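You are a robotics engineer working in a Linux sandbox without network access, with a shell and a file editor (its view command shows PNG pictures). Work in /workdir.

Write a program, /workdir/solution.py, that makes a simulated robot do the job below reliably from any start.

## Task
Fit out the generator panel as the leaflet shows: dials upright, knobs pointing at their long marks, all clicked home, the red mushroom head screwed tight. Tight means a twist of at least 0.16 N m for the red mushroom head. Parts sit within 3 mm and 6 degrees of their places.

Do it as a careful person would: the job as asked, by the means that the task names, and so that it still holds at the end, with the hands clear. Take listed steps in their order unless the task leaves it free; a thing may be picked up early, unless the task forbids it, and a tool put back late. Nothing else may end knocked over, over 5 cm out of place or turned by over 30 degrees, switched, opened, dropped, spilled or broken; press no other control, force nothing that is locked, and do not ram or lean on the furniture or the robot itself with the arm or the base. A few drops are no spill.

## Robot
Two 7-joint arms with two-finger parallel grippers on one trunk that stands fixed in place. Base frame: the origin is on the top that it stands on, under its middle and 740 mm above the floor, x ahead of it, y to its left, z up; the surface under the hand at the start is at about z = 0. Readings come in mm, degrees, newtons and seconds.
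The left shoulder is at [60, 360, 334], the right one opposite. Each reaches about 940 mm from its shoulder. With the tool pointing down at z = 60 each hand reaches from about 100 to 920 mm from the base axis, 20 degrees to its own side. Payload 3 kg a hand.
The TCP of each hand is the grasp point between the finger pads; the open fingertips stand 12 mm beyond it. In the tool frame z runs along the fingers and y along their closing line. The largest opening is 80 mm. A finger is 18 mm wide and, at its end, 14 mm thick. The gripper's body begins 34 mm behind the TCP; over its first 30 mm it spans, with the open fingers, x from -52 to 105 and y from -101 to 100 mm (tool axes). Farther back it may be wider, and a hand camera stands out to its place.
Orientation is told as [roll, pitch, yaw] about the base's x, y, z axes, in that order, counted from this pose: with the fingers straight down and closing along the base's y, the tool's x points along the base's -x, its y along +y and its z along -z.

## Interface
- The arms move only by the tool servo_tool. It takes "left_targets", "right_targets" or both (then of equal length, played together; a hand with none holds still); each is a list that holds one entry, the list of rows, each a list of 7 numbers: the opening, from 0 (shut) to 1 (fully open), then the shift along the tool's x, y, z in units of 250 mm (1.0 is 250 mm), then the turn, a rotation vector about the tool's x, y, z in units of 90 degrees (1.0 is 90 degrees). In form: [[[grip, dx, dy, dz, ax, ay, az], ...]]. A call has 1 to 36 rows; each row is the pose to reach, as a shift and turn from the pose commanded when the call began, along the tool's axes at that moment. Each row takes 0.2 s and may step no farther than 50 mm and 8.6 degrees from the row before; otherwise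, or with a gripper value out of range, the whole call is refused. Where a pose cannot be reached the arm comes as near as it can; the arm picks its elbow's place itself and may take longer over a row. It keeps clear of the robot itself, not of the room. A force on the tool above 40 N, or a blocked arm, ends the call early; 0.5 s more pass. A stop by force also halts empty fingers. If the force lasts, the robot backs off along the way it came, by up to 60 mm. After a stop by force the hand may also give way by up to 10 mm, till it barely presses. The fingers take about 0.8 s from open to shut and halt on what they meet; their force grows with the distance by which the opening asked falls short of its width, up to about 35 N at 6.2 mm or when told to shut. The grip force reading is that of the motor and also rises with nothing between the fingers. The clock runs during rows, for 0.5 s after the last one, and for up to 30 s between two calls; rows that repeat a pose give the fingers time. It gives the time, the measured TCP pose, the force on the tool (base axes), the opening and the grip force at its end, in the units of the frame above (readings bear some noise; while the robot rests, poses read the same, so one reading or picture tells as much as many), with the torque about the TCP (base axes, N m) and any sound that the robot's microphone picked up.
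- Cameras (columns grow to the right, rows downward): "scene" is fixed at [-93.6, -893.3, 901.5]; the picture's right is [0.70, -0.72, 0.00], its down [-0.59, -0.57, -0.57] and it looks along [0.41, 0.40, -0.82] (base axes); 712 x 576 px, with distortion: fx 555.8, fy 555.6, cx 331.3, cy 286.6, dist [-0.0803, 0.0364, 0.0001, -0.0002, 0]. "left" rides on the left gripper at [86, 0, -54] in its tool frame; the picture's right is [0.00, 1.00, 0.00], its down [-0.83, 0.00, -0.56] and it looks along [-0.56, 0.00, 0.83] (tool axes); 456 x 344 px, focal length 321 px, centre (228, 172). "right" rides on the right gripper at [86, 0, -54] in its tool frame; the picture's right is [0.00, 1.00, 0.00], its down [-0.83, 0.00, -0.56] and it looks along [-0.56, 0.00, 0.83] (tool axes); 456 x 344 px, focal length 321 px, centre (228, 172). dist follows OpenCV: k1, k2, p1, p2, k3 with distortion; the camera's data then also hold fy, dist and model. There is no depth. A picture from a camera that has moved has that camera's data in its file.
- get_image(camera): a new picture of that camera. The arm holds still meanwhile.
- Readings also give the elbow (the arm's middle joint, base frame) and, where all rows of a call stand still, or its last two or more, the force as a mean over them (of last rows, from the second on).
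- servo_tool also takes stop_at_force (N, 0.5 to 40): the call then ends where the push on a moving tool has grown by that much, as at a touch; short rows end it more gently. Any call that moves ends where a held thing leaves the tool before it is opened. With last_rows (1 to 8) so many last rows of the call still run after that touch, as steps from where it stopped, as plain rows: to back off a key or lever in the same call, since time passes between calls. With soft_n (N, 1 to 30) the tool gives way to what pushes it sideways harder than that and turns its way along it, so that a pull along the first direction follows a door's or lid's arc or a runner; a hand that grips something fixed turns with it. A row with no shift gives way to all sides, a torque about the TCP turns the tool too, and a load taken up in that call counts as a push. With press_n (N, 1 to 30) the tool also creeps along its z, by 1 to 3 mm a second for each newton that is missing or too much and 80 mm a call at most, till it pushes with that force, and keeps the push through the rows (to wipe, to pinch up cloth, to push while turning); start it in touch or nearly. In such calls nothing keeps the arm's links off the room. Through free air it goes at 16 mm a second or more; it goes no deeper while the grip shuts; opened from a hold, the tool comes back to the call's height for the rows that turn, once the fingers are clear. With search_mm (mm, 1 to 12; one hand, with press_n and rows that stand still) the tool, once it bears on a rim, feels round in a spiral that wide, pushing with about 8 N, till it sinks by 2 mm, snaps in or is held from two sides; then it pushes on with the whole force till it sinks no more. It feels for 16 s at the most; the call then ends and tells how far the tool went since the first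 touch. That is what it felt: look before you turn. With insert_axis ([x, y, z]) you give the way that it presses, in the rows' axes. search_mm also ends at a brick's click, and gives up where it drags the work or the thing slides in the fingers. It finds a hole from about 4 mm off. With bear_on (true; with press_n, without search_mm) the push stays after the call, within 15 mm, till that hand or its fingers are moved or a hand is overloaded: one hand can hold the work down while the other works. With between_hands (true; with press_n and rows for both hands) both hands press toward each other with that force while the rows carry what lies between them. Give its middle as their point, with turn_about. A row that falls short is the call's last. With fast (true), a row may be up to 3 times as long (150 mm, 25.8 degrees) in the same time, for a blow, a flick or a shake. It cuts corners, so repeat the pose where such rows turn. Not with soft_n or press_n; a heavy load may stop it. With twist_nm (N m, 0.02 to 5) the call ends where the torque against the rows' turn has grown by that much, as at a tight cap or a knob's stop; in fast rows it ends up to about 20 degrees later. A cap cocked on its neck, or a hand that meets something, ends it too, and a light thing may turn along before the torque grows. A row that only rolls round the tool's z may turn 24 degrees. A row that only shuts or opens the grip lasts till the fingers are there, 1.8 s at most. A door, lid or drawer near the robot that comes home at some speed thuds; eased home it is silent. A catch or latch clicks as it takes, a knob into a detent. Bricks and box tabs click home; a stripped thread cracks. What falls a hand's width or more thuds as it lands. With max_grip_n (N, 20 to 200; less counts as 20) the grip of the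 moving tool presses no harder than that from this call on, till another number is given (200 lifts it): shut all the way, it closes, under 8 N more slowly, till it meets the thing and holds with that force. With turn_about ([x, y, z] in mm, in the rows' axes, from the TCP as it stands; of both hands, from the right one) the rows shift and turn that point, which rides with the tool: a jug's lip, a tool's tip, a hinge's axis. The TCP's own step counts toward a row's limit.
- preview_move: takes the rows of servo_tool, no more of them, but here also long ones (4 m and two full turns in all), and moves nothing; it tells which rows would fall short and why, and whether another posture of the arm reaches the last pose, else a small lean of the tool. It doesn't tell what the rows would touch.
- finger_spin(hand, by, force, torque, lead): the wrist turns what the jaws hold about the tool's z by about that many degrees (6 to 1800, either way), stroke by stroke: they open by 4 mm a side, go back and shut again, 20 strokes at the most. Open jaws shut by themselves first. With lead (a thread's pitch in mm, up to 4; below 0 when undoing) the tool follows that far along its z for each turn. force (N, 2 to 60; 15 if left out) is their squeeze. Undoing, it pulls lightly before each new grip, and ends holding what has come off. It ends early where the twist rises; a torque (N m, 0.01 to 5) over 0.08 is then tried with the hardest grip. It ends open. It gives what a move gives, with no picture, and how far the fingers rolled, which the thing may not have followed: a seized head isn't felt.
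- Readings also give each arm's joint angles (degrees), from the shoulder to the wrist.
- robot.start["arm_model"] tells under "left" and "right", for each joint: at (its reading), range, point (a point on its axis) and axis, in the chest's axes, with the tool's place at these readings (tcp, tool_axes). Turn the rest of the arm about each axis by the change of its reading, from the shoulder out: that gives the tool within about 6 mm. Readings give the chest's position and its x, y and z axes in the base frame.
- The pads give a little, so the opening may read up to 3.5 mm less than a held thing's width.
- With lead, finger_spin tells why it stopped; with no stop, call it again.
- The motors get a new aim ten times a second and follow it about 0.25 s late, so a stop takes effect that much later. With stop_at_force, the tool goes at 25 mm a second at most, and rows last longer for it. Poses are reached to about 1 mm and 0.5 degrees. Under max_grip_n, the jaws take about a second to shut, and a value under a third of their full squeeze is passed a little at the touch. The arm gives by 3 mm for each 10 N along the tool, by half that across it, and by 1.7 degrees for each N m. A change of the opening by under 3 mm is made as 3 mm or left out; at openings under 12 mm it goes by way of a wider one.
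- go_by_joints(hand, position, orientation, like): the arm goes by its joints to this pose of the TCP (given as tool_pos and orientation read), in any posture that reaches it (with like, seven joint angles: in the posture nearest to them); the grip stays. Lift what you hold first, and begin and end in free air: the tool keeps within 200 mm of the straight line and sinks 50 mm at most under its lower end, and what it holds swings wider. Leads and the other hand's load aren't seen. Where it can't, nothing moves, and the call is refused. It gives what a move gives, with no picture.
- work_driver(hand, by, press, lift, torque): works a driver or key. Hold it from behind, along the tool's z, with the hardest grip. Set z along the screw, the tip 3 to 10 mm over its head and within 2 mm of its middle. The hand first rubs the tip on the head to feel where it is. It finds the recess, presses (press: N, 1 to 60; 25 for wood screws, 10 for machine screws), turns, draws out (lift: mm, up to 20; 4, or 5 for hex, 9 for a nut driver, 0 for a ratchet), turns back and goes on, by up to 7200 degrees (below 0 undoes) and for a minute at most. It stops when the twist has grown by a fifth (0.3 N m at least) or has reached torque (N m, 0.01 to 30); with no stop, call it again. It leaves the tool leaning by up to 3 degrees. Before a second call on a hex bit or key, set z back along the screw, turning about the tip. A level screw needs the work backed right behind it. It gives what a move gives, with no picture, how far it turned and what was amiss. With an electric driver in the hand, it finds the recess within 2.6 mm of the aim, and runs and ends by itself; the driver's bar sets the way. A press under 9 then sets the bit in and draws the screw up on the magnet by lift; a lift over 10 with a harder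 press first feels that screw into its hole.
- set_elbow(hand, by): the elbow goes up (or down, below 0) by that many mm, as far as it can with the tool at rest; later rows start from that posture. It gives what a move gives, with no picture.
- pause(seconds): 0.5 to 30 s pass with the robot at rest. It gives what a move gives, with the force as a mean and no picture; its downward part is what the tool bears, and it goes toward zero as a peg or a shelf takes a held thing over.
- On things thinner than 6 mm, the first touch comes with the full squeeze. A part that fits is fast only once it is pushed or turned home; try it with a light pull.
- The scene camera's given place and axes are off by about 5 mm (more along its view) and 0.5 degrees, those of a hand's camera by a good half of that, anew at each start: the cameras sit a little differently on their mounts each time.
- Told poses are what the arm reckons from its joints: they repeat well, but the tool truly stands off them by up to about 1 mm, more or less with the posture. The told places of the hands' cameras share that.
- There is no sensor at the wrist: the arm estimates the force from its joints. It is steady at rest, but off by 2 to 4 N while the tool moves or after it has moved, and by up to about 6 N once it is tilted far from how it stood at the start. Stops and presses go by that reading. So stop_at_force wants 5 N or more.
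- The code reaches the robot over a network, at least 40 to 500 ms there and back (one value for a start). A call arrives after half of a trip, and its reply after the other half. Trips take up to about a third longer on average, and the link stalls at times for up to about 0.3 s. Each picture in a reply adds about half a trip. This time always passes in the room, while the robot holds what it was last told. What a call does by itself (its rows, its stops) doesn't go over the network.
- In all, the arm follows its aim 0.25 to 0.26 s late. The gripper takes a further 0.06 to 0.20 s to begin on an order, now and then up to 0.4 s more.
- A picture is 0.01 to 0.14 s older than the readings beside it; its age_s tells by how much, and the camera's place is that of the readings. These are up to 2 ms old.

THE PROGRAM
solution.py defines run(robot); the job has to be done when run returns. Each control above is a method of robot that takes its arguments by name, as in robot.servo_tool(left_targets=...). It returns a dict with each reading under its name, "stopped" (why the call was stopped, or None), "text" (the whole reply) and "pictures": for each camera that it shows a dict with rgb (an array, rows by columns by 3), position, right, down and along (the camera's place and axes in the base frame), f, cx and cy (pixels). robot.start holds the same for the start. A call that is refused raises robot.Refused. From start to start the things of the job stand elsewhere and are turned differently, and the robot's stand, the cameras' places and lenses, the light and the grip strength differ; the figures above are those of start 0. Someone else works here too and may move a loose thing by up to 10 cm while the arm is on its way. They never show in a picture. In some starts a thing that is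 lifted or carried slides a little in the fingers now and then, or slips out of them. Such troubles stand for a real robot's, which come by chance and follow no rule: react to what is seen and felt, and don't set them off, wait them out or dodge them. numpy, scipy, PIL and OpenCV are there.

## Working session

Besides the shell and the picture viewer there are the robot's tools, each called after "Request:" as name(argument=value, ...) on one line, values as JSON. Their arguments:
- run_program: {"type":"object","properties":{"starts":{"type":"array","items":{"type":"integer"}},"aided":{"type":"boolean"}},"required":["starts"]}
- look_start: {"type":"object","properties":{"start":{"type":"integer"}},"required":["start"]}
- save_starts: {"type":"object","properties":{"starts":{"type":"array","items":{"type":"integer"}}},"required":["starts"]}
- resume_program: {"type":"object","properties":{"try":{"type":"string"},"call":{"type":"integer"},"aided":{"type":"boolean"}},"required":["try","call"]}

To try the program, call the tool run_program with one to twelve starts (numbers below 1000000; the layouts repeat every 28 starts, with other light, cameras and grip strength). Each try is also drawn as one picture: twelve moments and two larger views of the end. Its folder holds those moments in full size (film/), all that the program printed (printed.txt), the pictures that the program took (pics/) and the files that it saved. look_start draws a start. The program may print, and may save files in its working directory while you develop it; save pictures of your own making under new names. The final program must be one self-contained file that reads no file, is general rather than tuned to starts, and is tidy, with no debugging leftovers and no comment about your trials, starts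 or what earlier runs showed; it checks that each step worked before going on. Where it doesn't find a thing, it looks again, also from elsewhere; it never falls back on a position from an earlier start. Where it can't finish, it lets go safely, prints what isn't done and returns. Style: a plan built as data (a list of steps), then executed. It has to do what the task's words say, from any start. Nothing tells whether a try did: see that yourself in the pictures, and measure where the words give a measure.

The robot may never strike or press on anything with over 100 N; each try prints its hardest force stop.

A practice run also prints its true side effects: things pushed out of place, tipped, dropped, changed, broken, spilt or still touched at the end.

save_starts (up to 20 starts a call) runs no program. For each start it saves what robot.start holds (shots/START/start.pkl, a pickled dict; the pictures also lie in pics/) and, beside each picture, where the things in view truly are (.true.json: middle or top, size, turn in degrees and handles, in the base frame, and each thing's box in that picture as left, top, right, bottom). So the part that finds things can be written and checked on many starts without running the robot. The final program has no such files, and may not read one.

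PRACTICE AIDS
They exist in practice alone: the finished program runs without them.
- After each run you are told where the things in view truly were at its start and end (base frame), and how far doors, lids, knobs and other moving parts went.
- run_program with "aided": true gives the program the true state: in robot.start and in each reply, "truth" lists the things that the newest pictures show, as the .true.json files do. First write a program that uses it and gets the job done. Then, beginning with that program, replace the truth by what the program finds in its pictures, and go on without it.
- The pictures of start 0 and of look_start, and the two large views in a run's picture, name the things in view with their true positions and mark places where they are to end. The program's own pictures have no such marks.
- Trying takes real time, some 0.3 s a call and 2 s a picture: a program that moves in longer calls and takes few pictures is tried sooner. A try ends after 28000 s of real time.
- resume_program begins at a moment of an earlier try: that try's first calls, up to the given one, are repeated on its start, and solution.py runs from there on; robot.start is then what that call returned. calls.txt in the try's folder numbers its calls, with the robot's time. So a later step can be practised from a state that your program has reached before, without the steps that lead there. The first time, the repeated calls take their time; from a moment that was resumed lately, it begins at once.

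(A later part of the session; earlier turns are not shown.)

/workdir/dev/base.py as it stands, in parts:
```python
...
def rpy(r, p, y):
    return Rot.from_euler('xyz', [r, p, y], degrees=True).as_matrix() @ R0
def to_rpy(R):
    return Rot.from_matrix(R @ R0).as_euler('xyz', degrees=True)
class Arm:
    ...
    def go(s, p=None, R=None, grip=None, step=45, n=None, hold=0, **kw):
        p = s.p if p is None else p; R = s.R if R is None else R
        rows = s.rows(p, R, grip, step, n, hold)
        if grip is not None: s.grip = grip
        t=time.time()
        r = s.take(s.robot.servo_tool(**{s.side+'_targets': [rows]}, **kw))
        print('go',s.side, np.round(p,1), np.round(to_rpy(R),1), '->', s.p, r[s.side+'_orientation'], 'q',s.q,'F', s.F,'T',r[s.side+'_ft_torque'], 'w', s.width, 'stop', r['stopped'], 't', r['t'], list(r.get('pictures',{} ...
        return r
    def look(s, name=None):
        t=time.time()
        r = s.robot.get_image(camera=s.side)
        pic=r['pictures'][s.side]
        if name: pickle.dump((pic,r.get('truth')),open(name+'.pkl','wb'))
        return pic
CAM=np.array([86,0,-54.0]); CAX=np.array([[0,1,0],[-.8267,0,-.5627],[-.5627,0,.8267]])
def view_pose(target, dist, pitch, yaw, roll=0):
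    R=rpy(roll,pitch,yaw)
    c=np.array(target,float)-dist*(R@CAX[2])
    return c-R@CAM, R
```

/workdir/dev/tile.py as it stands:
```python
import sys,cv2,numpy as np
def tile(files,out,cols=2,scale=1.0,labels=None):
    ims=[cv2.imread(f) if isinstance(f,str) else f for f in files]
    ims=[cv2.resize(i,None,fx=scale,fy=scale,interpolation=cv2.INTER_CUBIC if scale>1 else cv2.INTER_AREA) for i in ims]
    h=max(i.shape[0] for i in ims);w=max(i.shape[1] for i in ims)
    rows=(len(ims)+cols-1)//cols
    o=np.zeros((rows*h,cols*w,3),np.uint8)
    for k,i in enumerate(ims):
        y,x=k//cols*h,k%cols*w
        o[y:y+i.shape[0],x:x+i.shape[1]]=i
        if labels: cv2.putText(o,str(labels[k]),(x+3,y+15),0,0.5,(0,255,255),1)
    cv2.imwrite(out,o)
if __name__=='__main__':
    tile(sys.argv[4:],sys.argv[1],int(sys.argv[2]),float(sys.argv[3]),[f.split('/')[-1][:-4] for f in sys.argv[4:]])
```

```bash
cd /workdir; d=$(ls -d runs/*|tail -1); grep -v -E "^left_|^chest|torque|gripper" $d/printed.txt | cut -c1-520
```

```text
go left [450 250 420] [0. 0. 0.] -> [450.6 249.6 420.2] [0.1, -0.1, 0.0] q [24.8, -28.1, -7.5, 133.5, -3.8, 74.3, 19.2] F [2.  3.  0.8] T [-0.3, 0.2, 0.04] w 80.0 stop None t 2.8 [] real 2.6
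go right [ 400 -400  200] [0. 0. 0.] -> [ 399.5 -400.   200.1] [-0.1, 0.2, 0.1] q [-17.4, -23.6, 12.2, 164.7, 7.6, 38.9, -12.2] F [-0.8 -0.9 -0.5] T [0.1, 0.1, -0.1] w 80.0 stop None t 4.1 [] real 1.3
PREV [267, -350, 70] [0. 0. 0.] 0.5 right hand would fall short: row 1 (row 1: the arm would meet the robot's body; short by 81.0 mm and 0.0 degrees; no clear posture reaches the last pose from here; it does with the tool turned by [0.0, 15.0, 0.0] degrees about the base axes) ['stopped', 'text', 'right hand would fall short', 'truth', 'pictures']
PREV [267, -350, 70] [ 0.  0. 90.] 0.7 right hand would fall short: row 1 (row 1: the arm would meet the robot's body; short by 80.0 mm and 38.0 degrees; another posture of the arm reaches the last pose) ['stopped', 'text', 'right hand would fall short', 'truth', 'pictures']
PREV [267, -350, 70] [  0.   0. 180.] 1.1 right hand would fall short: row 1 (row 1: the arm would meet the robot's body; short by 80.0 mm and 75.0 degrees; another posture of the arm reaches the last pose) ['stopped', 'text', 'right hand would fall short', 'truth', 'pictures']
PREV [324, -350, 70] [0. 0. 0.] 0.2 every row is in reach ['stopped', 'text', 'every row is in reach', 'truth', 'pictures']
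PREV [116, -229, 12] [0. 0. 0.] 0.6 right hand would fall short: row 1 (row 1: the arm would meet the robot's body; short by 281.0 mm and 0.0 degrees; no clear posture reaches the last pose from here) ['stopped', 'text', 'right hand would fall short', 'truth', 'pictures']
PREV [116, -229, 12] [   0.    0. -113.] 0.7 right hand would fall short: row 1 (row 1: the arm would meet the robot's body; short by 281.0 mm and 84.0 degrees; no clear posture reaches the last pose from here; it does with the tool turned by [-14.0, 6.0, 0.0] degrees about the base axes) ['stopped', 'text', 'right hand would fall short', 'truth', 'pictures']
PREV [116, -229, 12] [   0.    0. -160.] 1.8 right hand would fall short: row 1 (row 1: the arm would meet the robot's body; short by 281.0 mm and 118.0 degrees; no clear posture reaches the last pose from here; it does with the tool turned by [-27.0, 13.0, 0.0] degrees about the base axes) ['stopped', 'text', 'right hand would fall short', 'truth', 'pictures']
PREV [116, -229, 12] [  0.   0. -70.] 0.6 right hand would fall short: row 1 (row 1: the arm would meet the robot's body; short by 282.0 mm and 52.0 degrees; no clear posture reaches the last pose from here; it does with the tool turned by [-28.0, -10.0, 0.0] degrees about the base axes) ['stopped', 'text', 'right hand would fall short', 'truth', 'pictures']
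PREV [176, -455, 30] [  0.   0. 140.] 0.7 right hand would fall short: row 1 (row 1: the arm would meet the robot's body; short by 175.0 mm and 85.0 degrees; another posture of the arm reaches the last pose) ['stopped', 'text', 'right hand would fall short', 'truth', 'pictures']
PREV [176, -455, 30] [ 0.  0. 90.] 0.6 right hand would fall short: row 1 (row 1: the arm would meet the robot's body; short by 176.0 mm and 55.0 degrees; no clear posture reaches the last pose from here; it does with the tool turned by [0.0, 30.0, 0.0] degrees about the base axes) ['stopped', 'text', 'right hand would fall short', 'truth', 'pictures']
PREV [176, -455, 30] [  0.   0. 180.] 1.0 right hand would fall short: row 1 (row 1: the arm would meet the robot's body; short by 176.0 mm and 111.0 degrees; no clear posture reaches the last pose from here; it does with the tool turned by [-11.0, 11.0, 0.0] degrees about the base axes) ['stopped', 'text', 'right hand would fall short', 'truth', 'pictures']
PREV [150, -280, 12] [   0.    0. -140.] 1.0 right hand would fall short: row 1 (row 1: the arm would meet the robot's body; short by 235.0 mm and 99.0 degrees; no clear posture reaches the last pose from here) ['stopped', 'text', 'right hand would fall short', 'truth', 'pictures']
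t: 10.2
right_tool_pos: [266.5, -349.7, 129.6]
right_orientation: [-0.1, 0.1, 0.0]
right_contact_force: [0.1, 0.6, -1.0]
right_joint angles: [85.2, -17.0, -69.7, 162.9, 144.1, -28.0, -131.1]
right_elbow: [132.0, -431.0, 644.9]
PREV [ 267 -350   60] [0. 0. 0.] 0.4 right hand would fall short: row 1 (row 1: the arm would meet the robot's body; short by 26.0 mm and 0.0 degrees; no clear posture reaches the last pose from here; it does with the tool turned by [-11.0, 11.0, 0.0] degrees about the base axes) ['stopped', 'text', 'right hand would fall short', 'truth', 'pictures']
t: 17.1
right_tool_pos: [267.4, -349.8, 130.3]
right_orientation: [0.2, -0.1, 179.8]
right_contact_force: [-1.2, -0.6, -1.4]
right_joint angles: [-110.2, 7.8, 119.4, 160.0, 163.2, -24.9, 24.9]
right_elbow: [125.9, -388.1, 653.0]
PREV [ 267 -350   60] [  0.   0. 180.] 0.4 every row is in reach ['stopped', 'text', 'every row is in reach', 'truth', 'pictures']
REF it found no way there; nothing moved
REF it found no way there; nothing moved
```

```bash
cd /workdir/dev; cat > plot.py <<'E'
import pickle,numpy as np,cv2
from tile import tile
out=pickle.load(open('layouts.pkl','rb'))
col={'yellow':(0,220,255),'black':(30,30,30),'grey':(130,130,130),'white':(255,255,255),'green':(0,180,0),'blue':(255,80,0),'red':(0,0,255)}
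ims=[]
sc=0.5
for s,(b,th) in out.items():
    im=np.full((310,470,3),200,np.uint8)
    f=lambda x,y:(int((120-y)*sc),int((600-x)*sc))
    py=round((b[2]+50)/100)*100-50
    cv2.rectangle(im,f(430,py+150),f(230,py-150),(150,180,150),-1)
    cv2.circle(im,f(60,-360),int(75*sc),(255,255,255),-1);cv2.circle(im,f(60,-360),int(200*sc),(0,0,0),1)
    hard=[]
    for n,t in th.items():
        x,y,_=t['centre']
        if n in('leaflet','teal caddy'):
            a=np.radians(t['yaw']);R=np.array([[np.cos(a),-np.sin(a)],[np.sin(a),np.cos(a)]])
            P=np.array([[1,1],[1,-1],[-1,-1],[-1,1]])*np.array(t['size'][:2])/2@R.T+[x,y]
            cv2.polylines(im,[np.array([f(*p) for p in P])],True,(0,0,0));continue
        c=next((v for k,v in col.items() if k in n),None)
        if c is None: continue
        if 'meter' in n or 'button' in n:
            a=np.radians(t['yaw']);R=np.array([[np.cos(a),-np.sin(a)],[np.sin(a),np.cos(a)]])
            P=np.array([[1,1],[1,-1],[-1,-1],[-1,1]])*t['size'][0]/2@R.T+[x,y]
            cv2.fillPoly(im,[np.array([f(*p) for p in P])],c)
        else: cv2.circle(im,f(x,y),int(t['size'][0]/2*sc),c,-1)
        r=np.hypot(x-60,y+360)
        if r<215: hard.append(f"{n.replace('pointer ','').replace('square ','').replace('pilot ','').replace('panel ','')}({x:.0f},{y:.0f}) r{r:.0f}")
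    print(s,py,hard)
    ims.append(im)
tile(ims,'../view/a.png',4,1.0,list(out))
E
python3 plot.py
```

```text
0 -450 ['blue knob(183,-294) r140']
1 -350 ['yellow lamp(176,-455) r150', 'black pushbutton(178,-509) r190', 'blue knob(116,-229) r142']
2 -450 ['black meter(163,-199) r191', 'blue knob(159,-266) r137']
3 -350 ['black pushbutton(173,-508) r186', 'black knob(185,-216) r191']
4 -350 ['black pushbutton(178,-452) r150', 'black knob(200,-208) r207']
5 -350 ['yellow lamp(201,-490) r192', 'black pushbutton(141,-529) r187', 'black knob(168,-232) r167']
6 -350 ['black pushbutton(143,-488) r153', 'black knob(167,-239) r162']
7 -450 ['blue knob(170,-253) r153']
8 -450 []
9 -350 ['red lamp(165,-502) r177', 'black knob(194,-246) r176']
10 -450 ['blue knob(207,-231) r196']
11 -450 []
12 -450 ['black meter(166,-263) r144', 'blue knob(177,-341) r119']
13 -450 ['black pushbutton(151,-535) r197', 'blue knob(191,-219) r192']
14 -350 ['black knob(191,-238) r179']
15 -450 ['black meter(178,-217) r185']
16 -250 ['yellow lamp(218,-478) r197', 'black pushbutton(209,-423) r162']
17 -450 ['black meter(152,-249) r144']
18 -350 ['black knob(186,-262) r160']
19 -450 ['yellow lamp(169,-542) r212']
20 -350 ['green lamp(154,-545) r208', 'black pushbutton(137,-495) r155']
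21 -450 ['black meter(137,-192) r185', 'black knob(191,-297) r145']
22 -450 ['black meter(132,-200) r175', 'blue knob(183,-294) r140']
23 -450 ['black meter(168,-183) r207']
24 -450 ['blue knob(181,-216) r188']
25 -350 ['black pushbutton(134,-549) r203']
26 -350 ['yellow lamp(168,-446) r138', 'black knob(193,-256) r169']
27 -450 ['black knob(182,-275) r149']
```

View /workdir/view/a.png

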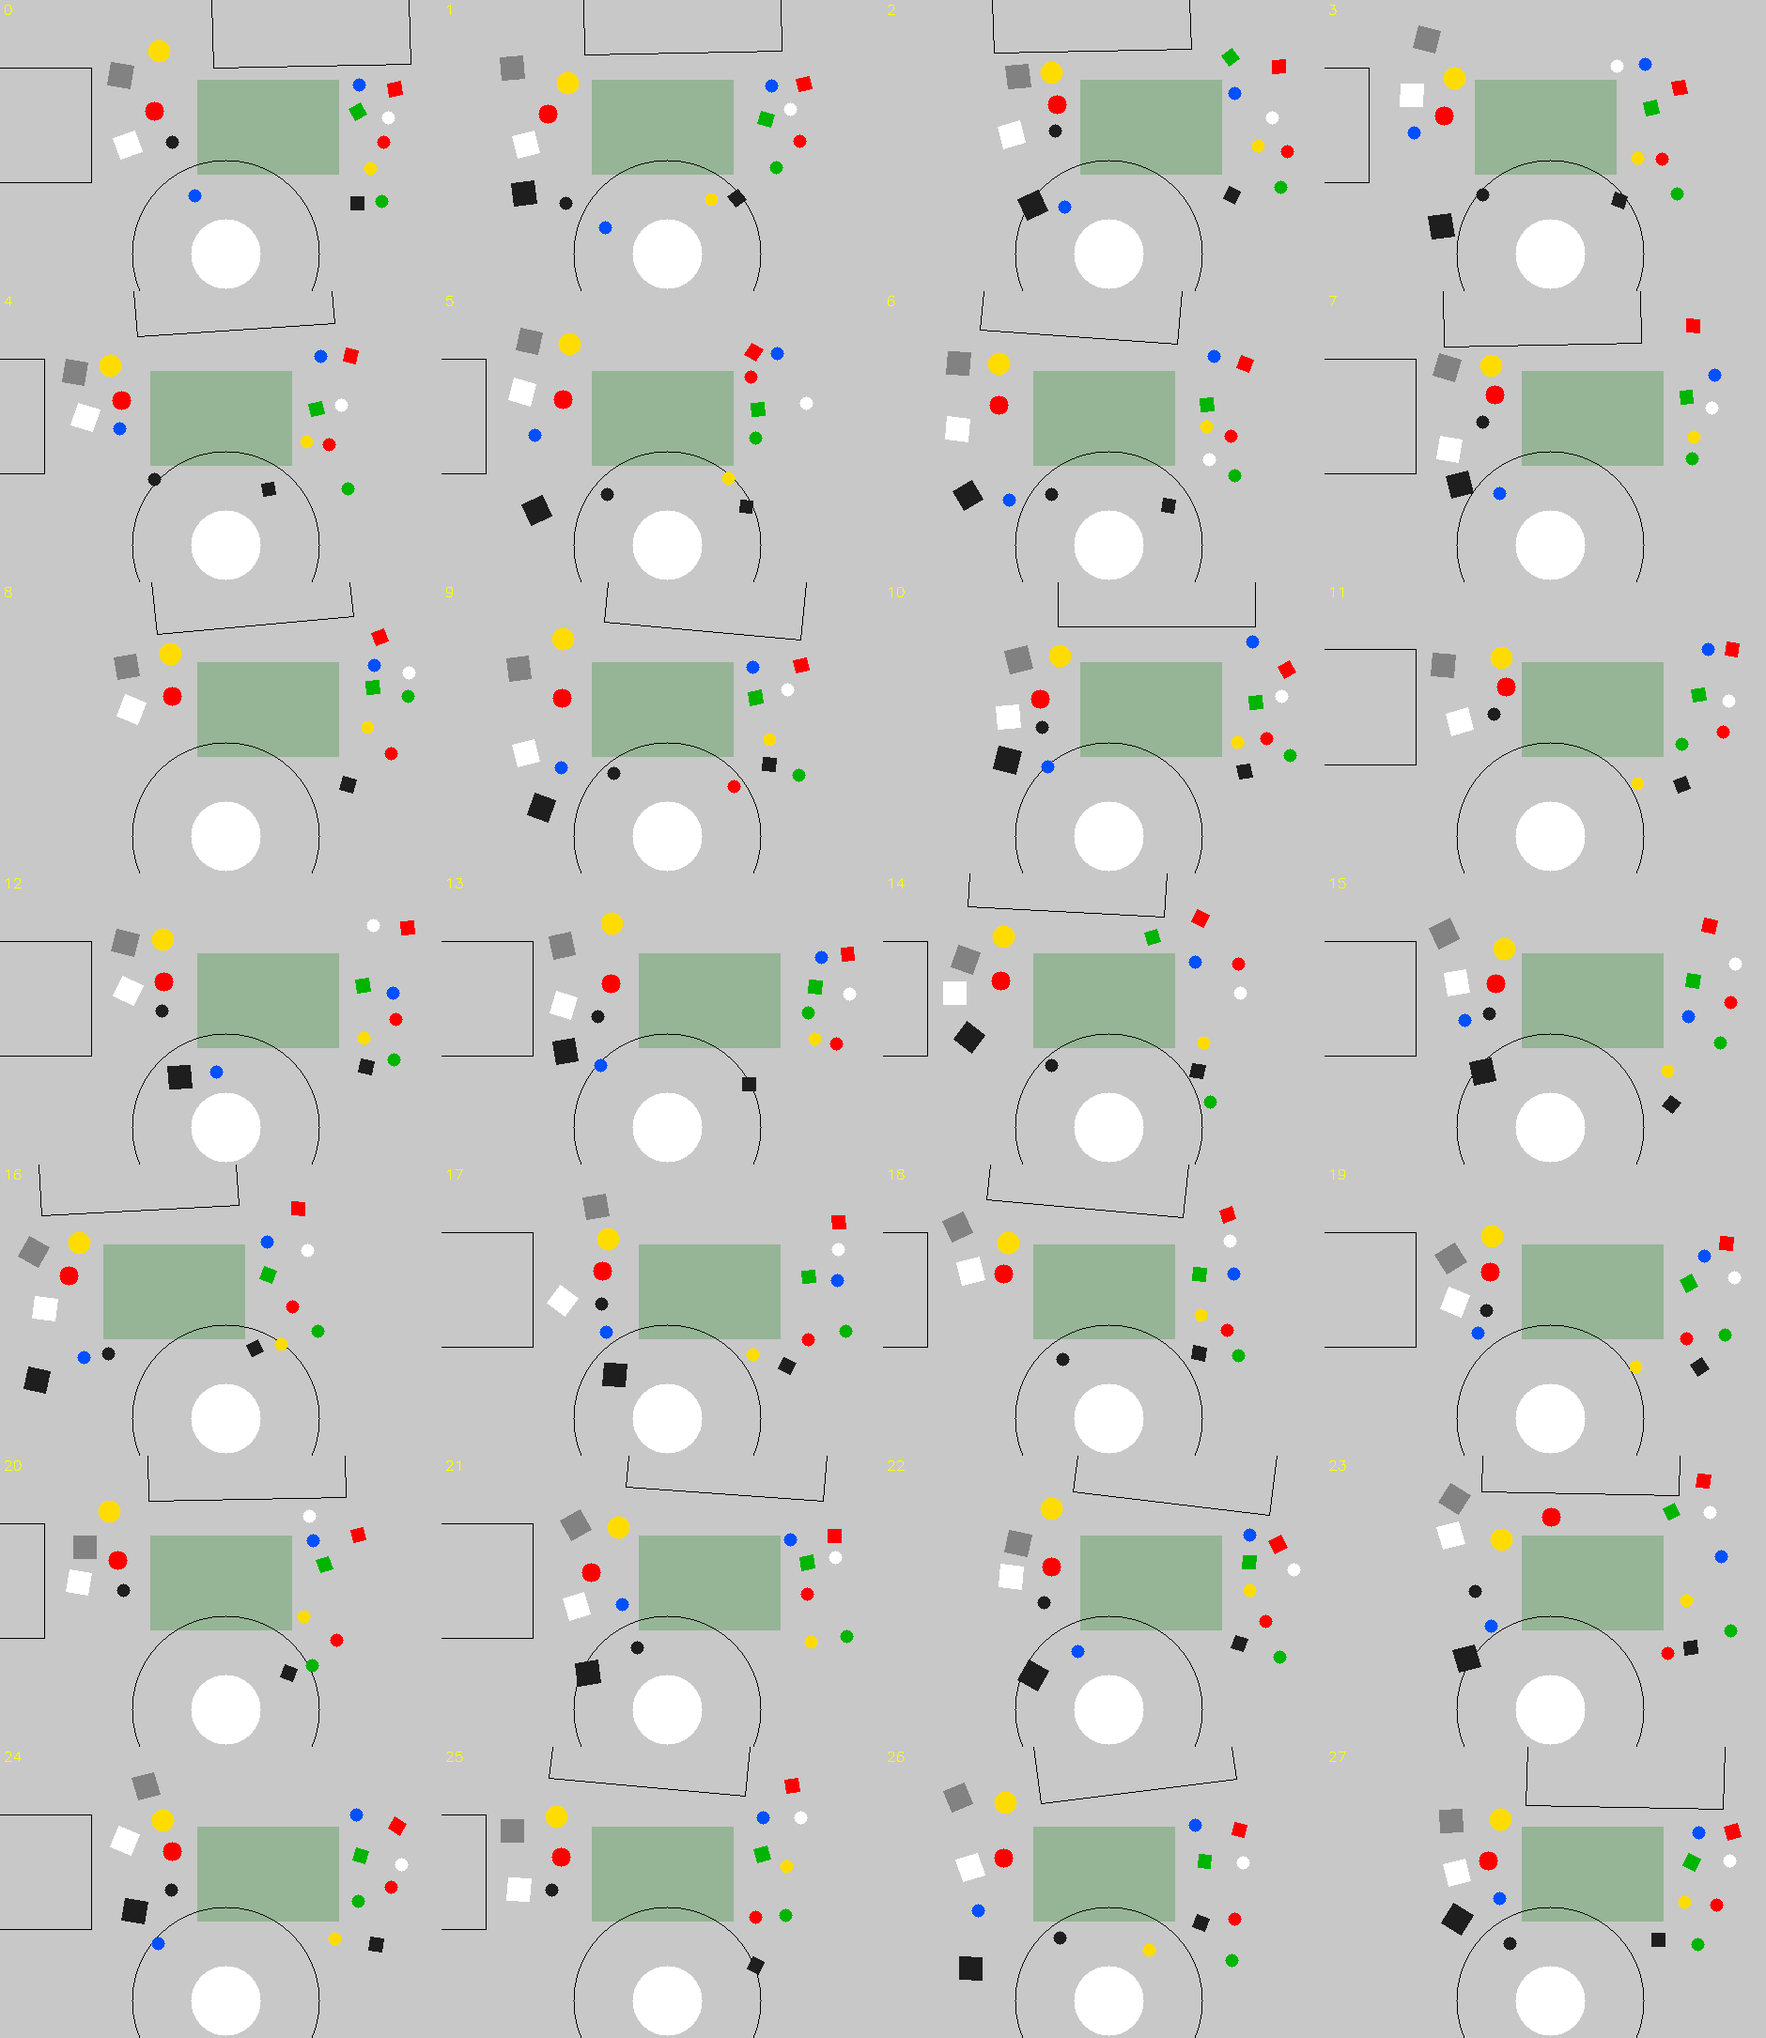

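```bash
cd /workdir; cat dev/base.py > solution.py; cat >> solution.py <<'E'
def prev(a,*way):
    rows=[]
    for p,R in way:
        d=a.R.T@(np.array(p,float)-a.p);w=Rot.from_matrix(a.R.T@R).as_rotvec(degrees=True)
        rows.append([a.grip,*map(float,d/250),*map(float,w/90)])
    r=a.robot.preview_move(**{a.side+'_targets':[rows]})
    print('PREV',a.side,np.round(p),to_rpy(R).round(),r['text'])
def run(robot):
    a=Arm(robot,'right');l=Arm(robot,'left')
    a.go([380,-450,300],rpy(0,0,0))
    # left camera looks along -y at the right hand
    p,R=view_pose([360,-450,350],330,-55,-90)
    l.go([380,0,400],rpy(0,-20,-90)); l.go(p,R,hold=2); pickle.dump((a.p,a.R),open('hand0p.pkl','wb')); l.look('hand0')
    a.go([380,-450,300],rpy(0,0,90),hold=2); pickle.dump((a.p,a.R),open('hand1p.pkl','wb')); l.look('hand1')
    a.go([380,-450,300],rpy(0,0,-90),hold=2,grip=0.5); pickle.dump((a.p,a.R),open('hand2p.pkl','wb')); l.look('hand2')
    a.go([200,-750,350],rpy(0,0,-60))
    l.go([300,-50,300],rpy(0,0,-130),hold=2); l.look('base0')
    l.go([250,-100,200],rpy(0,-20,-130),hold=2); l.look('base1')
    l.go([300,-200,200],rpy(0,0,-180),hold=2); l.look('base2')
    robot.get_image(camera='scene')
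    for az in (90,60,30,10):
        for rel in (180,90,0):
            yaw=(az+rel+180)%360-180
            if yaw>60: yaw-=360
            c,s=np.cos(np.radians(az)),np.sin(np.radians(az))
            l.go([60+240*c,-360+240*s,200],l.R)
            for k in range(2):
                y0=to_rpy(l.R)[2]; y0=y0-360 if y0>100 else y0
                l.go(l.p,rpy(0,0,(y0+yaw)/2 if k==0 else yaw))
            for z in (13,70,150):
                print('az',az,'rel',rel,'z',z,end=' ')
                prev(l,([60+240*c,-360+240*s,z],l.R),([60+40*c,-360+40*s,z],l.R))
E
```

```text
(no output)
```

Request:
run_program(starts=[1], aided=true)

```text
start 1: the program ran to its end; ended at 111 s after 88 calls; force stops 0; side effects: none; picture: runs/007_start1/film.png
truly, at the start (base frame, mm): yellow stop collar middle [423.0, -148.0, 5.0], turned -76.0 degrees; black panel meter middle [188.0, -56.0, 21.0], turned -83.0 degrees; grey panel meter middle [455.0, -31.0, 21.0], turned -86.0 degrees; white panel meter middle [292.0, -60.0, 21.0], turned -76.0 degrees; white pilot lamp middle [368.0, -622.0, 19.0], turned -105.0 degrees; yellow pilot lamp middle [176.0, -455.0, 19.0], turned -76.0 degrees; green pilot lamp middle [243.0, -592.0, 19.0], turned -77.0 degrees; blue pilot lamp middle [418.0, -582.0, 19.0], turned -104.0 degrees; red pilot lamp middle [300.0, -643.0, 19.0], turned -91.0 degrees; square green pushbutton middle [346.0, -571.0, 19.0], turned -105.0 degrees; square red pushbutton middle [421.0, -652.0, 19.0], turned -76.0 degrees; square black pushbutton middle [178.0, -509.0, 19.0], turned -53.0 degrees; black pointer knob middle [168.0, -144.0, 10.0], turned -125.0 degrees; blue pointer knob middle [116.0, -229.0, 10.0], turned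 -65.0 degrees; red mushroom head middle [358.0, -106.0, 13.0], turned -89.0 degrees; leaflet middle [584.0, -394.0, 133.0], turned -89.0 degrees
truly, at the end (base frame, mm): black panel meter middle [188.0, -56.0, 21.0], turned -83.0 degrees; white panel meter middle [292.0, -60.0, 21.0], turned -76.0 degrees; white pilot lamp middle [368.0, -622.0, 19.0], turned -105.0 degrees; yellow pilot lamp middle [176.0, -455.0, 19.0], turned -76.0 degrees; green pilot lamp middle [243.0, -592.0, 19.0], turned -77.0 degrees; blue pilot lamp middle [418.0, -582.0, 19.0], turned -104.0 degrees; red pilot lamp middle [300.0, -643.0, 19.0], turned -91.0 degrees; square green pushbutton middle [346.0, -571.0, 19.0], turned -105.0 degrees; square red pushbutton middle [421.0, -652.0, 19.0], turned -76.0 degrees; square black pushbutton middle [178.0, -509.0, 19.0], turned -53.0 degrees; black pointer knob middle [168.0, -144.0, 10.0], turned -125.0 degrees; blue pointer knob middle [116.0, -229.0, 10.0], turned -65.0 degrees; red mushroom head middle [358.0, -106.0, 13.0], turned -89.0 degrees; leaflet middle [584.0, -394.0, 133.0], turned -89.0 degrees
 w 80.0 stop None t 97.2 [] real 0.9
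go left [ 295.9 -318.5  199.7] [  0.    0.  145.2] -> [ 296.4 -318.7  199.5] [-0.1, -0.2, 144.7] q [26.7, 63.5, 69.9, 79.2, -59.3, 77.5, -117.7] F [ 2.7 -0.3  0.9] T [0.16, 0.36, 0.15] w 80.0 stop None t 99.1 [] real 1.9
go left [ 296.4 -318.7  199.5] [  0.   0. 100.] -> [ 295.9 -318.7  199.9] [0.1, 0.3, 100.1] q [25.3, 66.3, 73.6, 79.5, -63.3, 79.2, -161.1] F [ 3.   2.  -0.1] T [-0.19, 0.32, 0.14] w 80.0 stop None t 101.0 [] real 1.9
az 10 rel 90 z 13 PREV left [  99. -353.   13.] [  0.   0. 100.] left hand would fall short: row 2 (row 2: the arm would meet the robot's body; short by 164.0 mm and 0.0 degrees; no clear posture reaches the last pose from here)
az 10 rel 90 z 70 PREV left [  99. -353.   70.] [  0.   0. 100.] left hand would fall short: row 2 (row 2: the arm would meet the robot's body; short by 164.0 mm and 0.0 degrees; no clear posture reaches the last pose from here)
az 10 rel 90 z 150 PREV left [  99. -353.  150.] [  0.   0. 100.] left hand would fall short: row 2 (row 2: the arm would meet the other arm; short by 173.0 mm and 0.0 degrees; no clear posture reaches the last pose from here)
go left [ 296.4 -318.3  200. ] [1.000e-01 3.000e-01 1.001e+02] -> [ 296.  -318.7  200.1] [0.1, 0.3, 100.3] q [25.3, 66.3, 73.6, 79.5, -63.2, 79.2, -160.8] F [ 3.2  2.  -0.1] T [-0.18, 0.35, 0.13] w 80.0 stop None t 102.4 [] real 0.9
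go left [ 296.  -318.7  200.1] [   0.     0.  -124.9] -> [ 296.7 -317.9  200.6] [-0.3, 0.1, -124.6] q [30.1, 56.5, 60.7, 80.0, -49.5, 72.4, -30.2] F [ 3.1  0.8 -0.2] T [-0.05, 0.45, 0.08] w 80.0 stop None t 106.5 [] real 4.5
go left [ 296.7 -317.9  200.6] [ 0.  0. 10.] -> [ 296.2 -318.4  200.1] [-0.2, 0.0, 9.8] q [39.6, 46.3, 42.8, 81.9, -32.9, 64.5, 97.5] F [0.7 1.2 0.5] T [-0.1, 0.13, 0.03] w 80.0 stop None t 110.7 [] real 4.7
az 10 rel 0 z 13 PREV left [  99. -353.   13.] [-0.  0. 10.] left hand would fall short: row 2 (row 2: the arm would meet the robot's body; short by 171.0 mm and 0.0 degrees; no clear posture reaches the last pose from here)
az 10 rel 0 z 70 PREV left [  99. -353.   70.] [-0.  0. 10.] left hand would fall short: row 2 (row 2: the arm would meet the robot's body; short by 171.0 mm and 0.0 degrees; no clear posture reaches the last pose from here)
az 10 rel 0 z 150 PREV left [  99. -353.  150.] [-0.  0. 10.] left hand would fall short: row 2 (row 2: the arm would meet the other arm; short by 170.0 mm and 0.0 degrees; no clear posture reaches the last pose from here)
```

```bash
cd /workdir; d=$(ls -d runs/*|tail -1); echo $d; grep -E "PREV|Error" $d/printed.txt | sed 's/left hand would fall short//; s/degrees//g; s/about the base axes//; s/the last pose//g' | cut -c1-260;  cd $d; python3 ../../dev/tile.py ../../view/a.png 3 1.4 $(ls pics/*left.png | tail -n +2)
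```

```text
runs/007_start1
az 90 rel 180 z 13 PREV left [  60. -320.   13.] [  0.  -0. -90.] : row 2 (row 2: the arm would meet the robot's body; short by 115.0 mm and 0.0 ; no clear posture reaches  from here)
az 90 rel 180 z 70 PREV left [  60. -320.   70.] [  0.  -0. -90.] : row 2 (row 2: the arm would meet the robot's body; short by 115.0 mm and 0.0 ; no clear posture reaches  from here)
az 90 rel 180 z 150 PREV left [  60. -320.  150.] [  0.  -0. -90.] : row 2 (row 2: the arm would meet the other arm; short by 114.0 mm and 0.0 ; no clear posture reaches  from here)
az 90 rel 90 z 13 PREV left [  60. -320.   13.] [  0.   0. 180.] : row 2 (row 2: the arm would meet the robot's body; short by 164.0 mm and 0.0 ; no clear posture reaches  from here)
az 90 rel 90 z 70 PREV left [  60. -320.   70.] [  0.   0. 180.] : row 2 (row 2: the arm would meet the robot's body; short by 164.0 mm and 0.0 ; no clear posture reaches  from here)
az 90 rel 90 z 150 PREV left [  60. -320.  150.] [  0.   0. 180.] : row 2 (row 2: the arm would meet the other arm; short by 129.0 mm and 0.0 ; no clear posture reaches  from here)
az 90 rel 0 z 13 PREV left [  60. -320.   13.] [-0.  0. 90.] : row 2 (row 2: the arm would meet the robot's body; short by 171.0 mm and 0.0 ; no clear posture reaches  from here)
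az 90 rel 0 z 70 PREV left [  60. -320.   70.] [-0.  0. 90.] : row 2 (row 2: the arm would meet the robot's body; short by 171.0 mm and 0.0 ; no clear posture reaches  from here)
az 90 rel 0 z 150 PREV left [  60. -320.  150.] [-0.  0. 90.] : row 2 (row 2: the arm would meet the other arm; short by 131.0 mm and 0.0 ; no clear posture reaches  from here)
az 60 rel 180 z 13 PREV left [  80. -325.   13.] [ 0.  0. 26.] : row 1, 2 (row 1: joint 2, 7 at its end (1 is at the shoulder); short by 94.0 mm and 1.0 ; no clear posture reaches  from here)
az 60 rel 180 z 70 PREV left [  80. -325.   70.] [ 0.  0. 26.] : row 1, 2 (row 1: joint 2, 7 at its end (1 is at the shoulder); short by 54.0 mm and 1.0 ; no clear posture reaches  from here)
az 60 rel 180 z 150 PREV left [  80. -325.  150.] [ 0.  0. 26.] : row 2 (row 2: the arm would meet the other arm; short by 149.0 mm and 0.0 ; no clear posture reaches  from here)
az 60 rel 90 z 13 PREV left [  80. -325.   13.] [ -0.   0. 150.] : row 2 (row 2: the arm would meet the robot's body; short by 166.0 mm and 0.0 ; no clear posture reaches  from here)
az 60 rel 90 z 70 PREV left [  80. -325.   70.] [ -0.   0. 150.] : row 2 (row 2: the arm would meet the robot's body; short by 166.0 mm and 0.0 ; no clear posture reaches  from here)
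az 60 rel 90 z 150 PREV left [  80. -325.  150.] [ -0.   0. 150.] : row 2 (row 2: the arm would meet the other arm; short by 149.0 mm and 0.0 ; no clear posture reaches  from here)
az 60 rel 0 z 13 PREV left [  80. -325.   13.] [-0.  0. 60.] : row 2 (row 2: the arm would meet the robot's body; short by 174.0 mm and 0.0 ; no clear posture reaches  from here)
az 60 rel 0 z 70 PREV left [  80. -325.   70.] [-0.  0. 60.] : row 2 (row 2: the arm would meet the robot's body; short by 174.0 mm and 0.0 ; no clear posture reaches  from here)
az 60 rel 0 z 150 PREV left [  80. -325.  150.] [-0.  0. 60.] : row 2 (row 2: the arm would meet the other arm; short by 150.0 mm and 0.0 ; no clear posture reaches  from here)
az 30 rel 180 z 13 PREV left [  95. -340.   13.] [ -0.  -0. -32.] : row 2 (row 2: the arm would meet the robot's body; short by 153.0 mm and 0.0 ; no clear posture reaches  from here)
az 30 rel 180 z 70 PREV left [  95. -340.   70.] [ -0.  -0. -32.] : row 2 (row 2: the arm would meet the robot's body; short by 161.0 mm and 0.0 ; no clear posture reaches  from here)
az 30 rel 180 z 150 PREV left [  95. -340.  150.] [ -0.  -0. -32.] : row 2 (row 2: the arm would meet the other arm; short by 162.0 mm and 0.0 ; no clear posture reaches  from here)
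az 30 rel 90 z 13 PREV left [  95. -340.   13.] [-0. -0. 57.] : row 1, 2 (row 1: the arm would meet the other arm; short by 187.0 mm and 0.0 ; no clear posture reaches  from here)
az 30 rel 90 z 70 PREV left [  95. -340.   70.] [-0. -0. 57.] : row 1, 2 (row 1: the arm would meet the other arm; short by 130.0 mm and 0.0 ; no clear posture reaches  from here)
az 30 rel 90 z 150 PREV left [  95. -340.  150.] [-0. -0. 57.] : row 1, 2 (row 1: the arm would meet the other arm; short by 50.0 mm and 0.0 ; no clear posture reaches  from here)
az 30 rel 0 z 13 PREV left [  95. -340.   13.] [-0.  0. 30.] : row 2 (row 2: the arm would meet the robot's body; short by 172.0 mm and 0.0 ; no clear posture reaches  from here)
az 30 rel 0 z 70 PREV left [  95. -340.   70.] [-0.  0. 30.] : row 2 (row 2: the arm would meet the robot's body; short by 172.0 mm and 0.0 ; no clear posture reaches  from here)
az 30 rel 0 z 150 PREV left [  95. -340.  150.] [-0.  0. 30.] : row 2 (row 2: the arm would meet the other arm; short by 159.0 mm and 0.0 ; no clear posture reaches  from here)
az 10 rel 180 z 13 PREV left [  99. -353.   13.] [   0.    0. -170.] : row 2 (row 2: the arm would meet the robot's body; short by 116.0 mm and 0.0 ; no clear posture reaches  from here)
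az 10 rel 180 z 70 PREV left [  99. -353.   70.] [   0.    0. -170.] : row 2 (row 2: the arm would meet the other arm; short by 144.0 mm and 0.0 ; no clear posture reaches  from here)
az 10 rel 180 z 150 PREV left [  99. -353.  150.] [   0.    0. -170.] : row 2 (row 2: the arm would meet the other arm; short by 180.0 mm and 0.0 ; no clear posture reaches  from here)
az 10 rel 90 z 13 PREV left [  99. -353.   13.] [  0.   0. 100.] : row 2 (row 2: the arm would meet the robot's body; short by 164.0 mm and 0.0 ; no clear posture reaches  from here)
az 10 rel 90 z 70 PREV left [  99. -353.   70.] [  0.   0. 100.] : row 2 (row 2: the arm would meet the robot's body; short by 164.0 mm and 0.0 ; no clear posture reaches  from here)
az 10 rel 90 z 150 PREV left [  99. -353.  150.] [  0.   0. 100.] : row 2 (row 2: the arm would meet the other arm; short by 173.0 mm and 0.0 ; no clear posture reaches  from here)
az 10 rel 0 z 13 PREV left [  99. -353.   13.] [-0.  0. 10.] : row 2 (row 2: the arm would meet the robot's body; short by 171.0 mm and 0.0 ; no clear posture reaches  from here)
az 10 rel 0 z 70 PREV left [  99. -353.   70.] [-0.  0. 10.] : row 2 (row 2: the arm would meet the robot's body; short by 171.0 mm and 0.0 ; no clear posture reaches  from here)
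az 10 rel 0 z 150 PREV left [  99. -353.  150.] [-0.  0. 10.] : row 2 (row 2: the arm would meet the other arm; short by 170.0 mm and 0.0 ; no clear posture reaches  from here)
```

View /workdir/view/a.png

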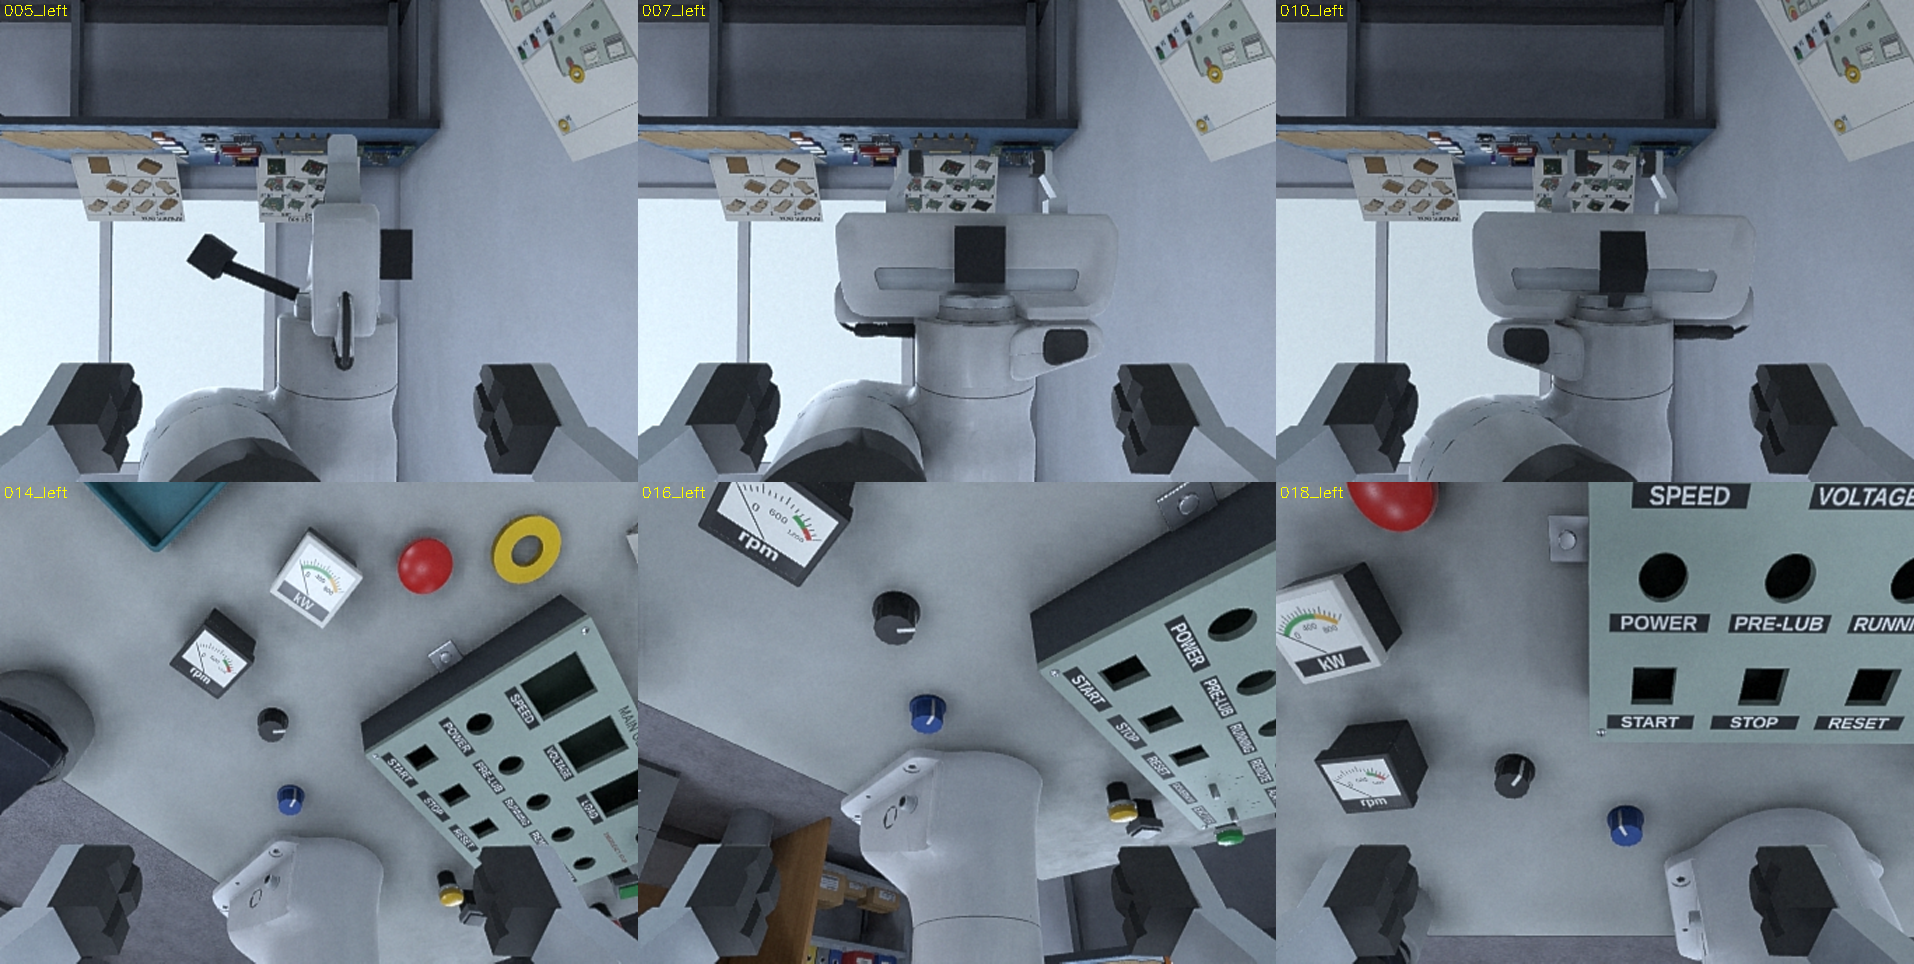

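```bash
cd /workdir; cat dev/base.py > solution.py; sed -i "s/^        print('go'/        if np.linalg.norm(s.p-p)>3: print('go'/" solution.py; cat >> solution.py <<'E'
def run(robot):
    a=Arm(robot,'right');l=Arm(robot,'left')
    l.go([l.p[0],l.p[1],480]); l.go([450,250,480],rpy(0,0,0))
    a.go([a.p[0],a.p[1],380])
    if a.p[0]<250: a.go([330,-680,380],rpy(0,10,-30))
    k=0
    for c,pitch,yaw in [((230,-600,400),38,-35),((400,-620,400),34,-15),((400,-380,400),34,0),((250,-360,400),42,0),((230,-130,400),38,35),((400,-120,400),34,15)]:
        R=rpy(0,pitch,yaw)
        a.go(np.array(c)-R@CAM,R,hold=1); a.look('s%d'%k); k+=1
    # panel guess from the caddy-independent truth
    T={}
    for j in range(k):
        for t in pickle.load(open('s%d.pkl'%j,'rb'))[1]: T[t['name']]=t
    py=round((T['yellow stop collar']['centre'][1]-215+50)/100)*100-50
    k=0
    for (x,y,d,pitch,yaw) in [(335,py,270,25,60),(335,py,270,34,0),(335,py,270,25,-60),(335,py,200,8,0)]:
        p,R=view_pose([x,y,58],d,pitch,yaw)
        a.go(p,R,hold=2); a.look('c%d'%k); k+=1
    if 'leaflet' in T:
        c=T['leaflet']['centre']
        p,R=view_pose([c[0]-60,c[1]-130,55],190,-10,0)
        a.go(p+[0,0,40],R); a.go(p,R); a.look('leaf')
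E
```

```text
(no output)
```

Request:
run_program(starts=[8,12], aided=true)

```text
start 8: the program ran to its end; ended at 39 s after 27 calls; force stops 0; side effects: none; picture: runs/008_start8/film.png
truly, at the start (base frame, mm): yellow stop collar middle [447.0, -242.0, 5.0], turned -85.0 degrees; grey panel meter middle [420.0, -150.0, 21.0], turned -81.0 degrees; white panel meter middle [329.0, -160.0, 21.0], turned -112.0 degrees; white pilot lamp middle [408.0, -751.0, 19.0], turned -87.0 degrees; yellow pilot lamp middle [292.0, -663.0, 19.0], turned -85.0 degrees; green pilot lamp middle [357.0, -748.0, 19.0], turned -107.0 degrees; blue pilot lamp middle [423.0, -677.0, 19.0], turned -101.0 degrees; red pilot lamp middle [236.0, -713.0, 19.0], turned -100.0 degrees; square green pushbutton middle [376.0, -674.0, 19.0], turned -86.0 degrees; square red pushbutton middle [483.0, -689.0, 19.0], turned -68.0 degrees; square black pushbutton middle [169.0, -621.0, 19.0], turned -106.0 degrees; red mushroom head middle [358.0, -246.0, 13.0], turned -112.0 degrees; leaflet middle [604.0, -415.0, 133.0], turned -85.0 degrees
truly, at the end (base frame, mm): yellow stop collar middle [447.0, -242.0, 5.0], turned -85.0 degrees; black panel meter middle [172.0, -153.0, 21.0], turned -102.0 degrees; grey panel meter middle [420.0, -150.0, 21.0], turned -81.0 degrees; white panel meter middle [329.0, -160.0, 21.0], turned -112.0 degrees; white pilot lamp middle [408.0, -751.0, 19.0], turned -87.0 degrees; yellow pilot lamp middle [292.0, -663.0, 19.0], turned -85.0 degrees; green pilot lamp middle [357.0, -748.0, 19.0], turned -107.0 degrees; blue pilot lamp middle [423.0, -677.0, 19.0], turned -101.0 degrees; red pilot lamp middle [236.0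, -713.0, 19.0], turned -100.0 degrees; square green pushbutton middle [376.0, -674.0, 19.0], turned -86.0 degrees; square red pushbutton middle [483.0, -689.0, 19.0], turned -68.0 degrees; square black pushbutton middle [169.0, -621.0, 19.0], turned -106.0 degrees; black pointer knob middle [184.0, -264.0, 10.0], turned -115.0 degrees; blue pointer knob middle [260.0, -182.0, 10.0], turned -72.0 degrees; red mushroom head middle [358.0, -246.0, 13.0], turned -112.0 degrees; leaflet middle [604.0, -415.0, 133.0], turned -85.0 degrees

start 12: the program ran to its end; ended at 37 s after 27 calls; force stops 0; side effects: none; picture: runs/008_start12/film.png
truly, at the start (base frame, mm): yellow stop collar middle [460.0, -227.0, 5.0], turned -96.0 degrees; black panel meter middle [166.0, -263.0, 21.0], turned -86.0 degrees; grey panel meter middle [452.0, -147.0, 21.0], turned -104.0 degrees; white panel meter middle [350.0, -153.0, 21.0], turned -115.0 degrees; white pilot lamp middle [490.0, -675.0, 19.0], turned -125.0 degrees; yellow pilot lamp middle [250.0, -654.0, 19.0], turned -116.0 degrees; green pilot lamp middle [203.0, -719.0, 19.0], turned -105.0 degrees; blue pilot lamp middle [346.0, -717.0, 19.0], turned -102.0 degrees; red pilot lamp middle [289.0, -722.0, 19.0], turned -91.0 degrees; square green pushbutton middle [361.0, -653.0, 19.0], turned -85.0 degrees; square red pushbutton middle [484.0, -748.0, 19.0], turned -89.0 degrees; square black pushbutton middle [188.0, -660.0, 19.0], turned -104.0 degrees; black pointer knob middle [307.0, -225.0, 10.0], turned -124.0 degrees; blue pointer knob middle [177.0, -341.0, 10.0], turned -84.0 degrees; red mushroom head middle [369.0, -228.0, 13.0], turned -80.0 degrees; teal caddy middle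 [333.0, 25.0, 14.0], turned -90.0 degrees
truly, at the end (base frame, mm): yellow stop collar middle [460.0, -227.0, 5.0], turned -96.0 degrees; black panel meter middle [166.0, -263.0, 21.0], turned -86.0 degrees; grey panel meter middle [452.0, -147.0, 21.0], turned -104.0 degrees; white panel meter middle [350.0, -153.0, 21.0], turned -115.0 degrees; white pilot lamp middle [490.0, -675.0, 19.0], turned -125.0 degrees; yellow pilot lamp middle [250.0, -654.0, 19.0], turned -116.0 degrees; green pilot lamp middle [203.0, -719.0, 19.0], turned -105.0 degrees; blue pilot lamp middle [346.0, -717.0, 19.0], turned -102.0 degrees; red pilot lamp middle [289.0, -722.0, 19.0], turned -91.0 degrees; square green pushbutton middle [361.0, -653.0, 19.0], turned -85.0 degrees; square red pushbutton middle [484.0, -748.0, 19.0], turned -89.0 degrees; square black pushbutton middle [188.0, -660.0, 19.0], turned -104.0 degrees; black pointer knob middle [307.0, -225.0, 10.0], turned -124.0 degrees; blue pointer knob middle [177.0, -341.0, 10.0], turned -84.0 degrees; red mushroom head middle [369.0, -228.0, 13.0], turned -80.0 degrees; leaflet middle [620.0, -377.0, 133.0], turned -88.0 degrees
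```

```bash
cd /workdir/runs/008_start12; cat printed.txt | cut -c1-200; python3 ../../dev/tile.py ../../view/a.png 4 1.0 $(ls pics/*right.png | tail -n +2); ls film
```

```text
00_0s.png
01_6s.png
02_6s.png
03_12s.png
04_19s.png
05_19s.png
06_24s.png
07_24s.png
08_30s.png
09_35s.png
10_35s.png
11_37s.png
```

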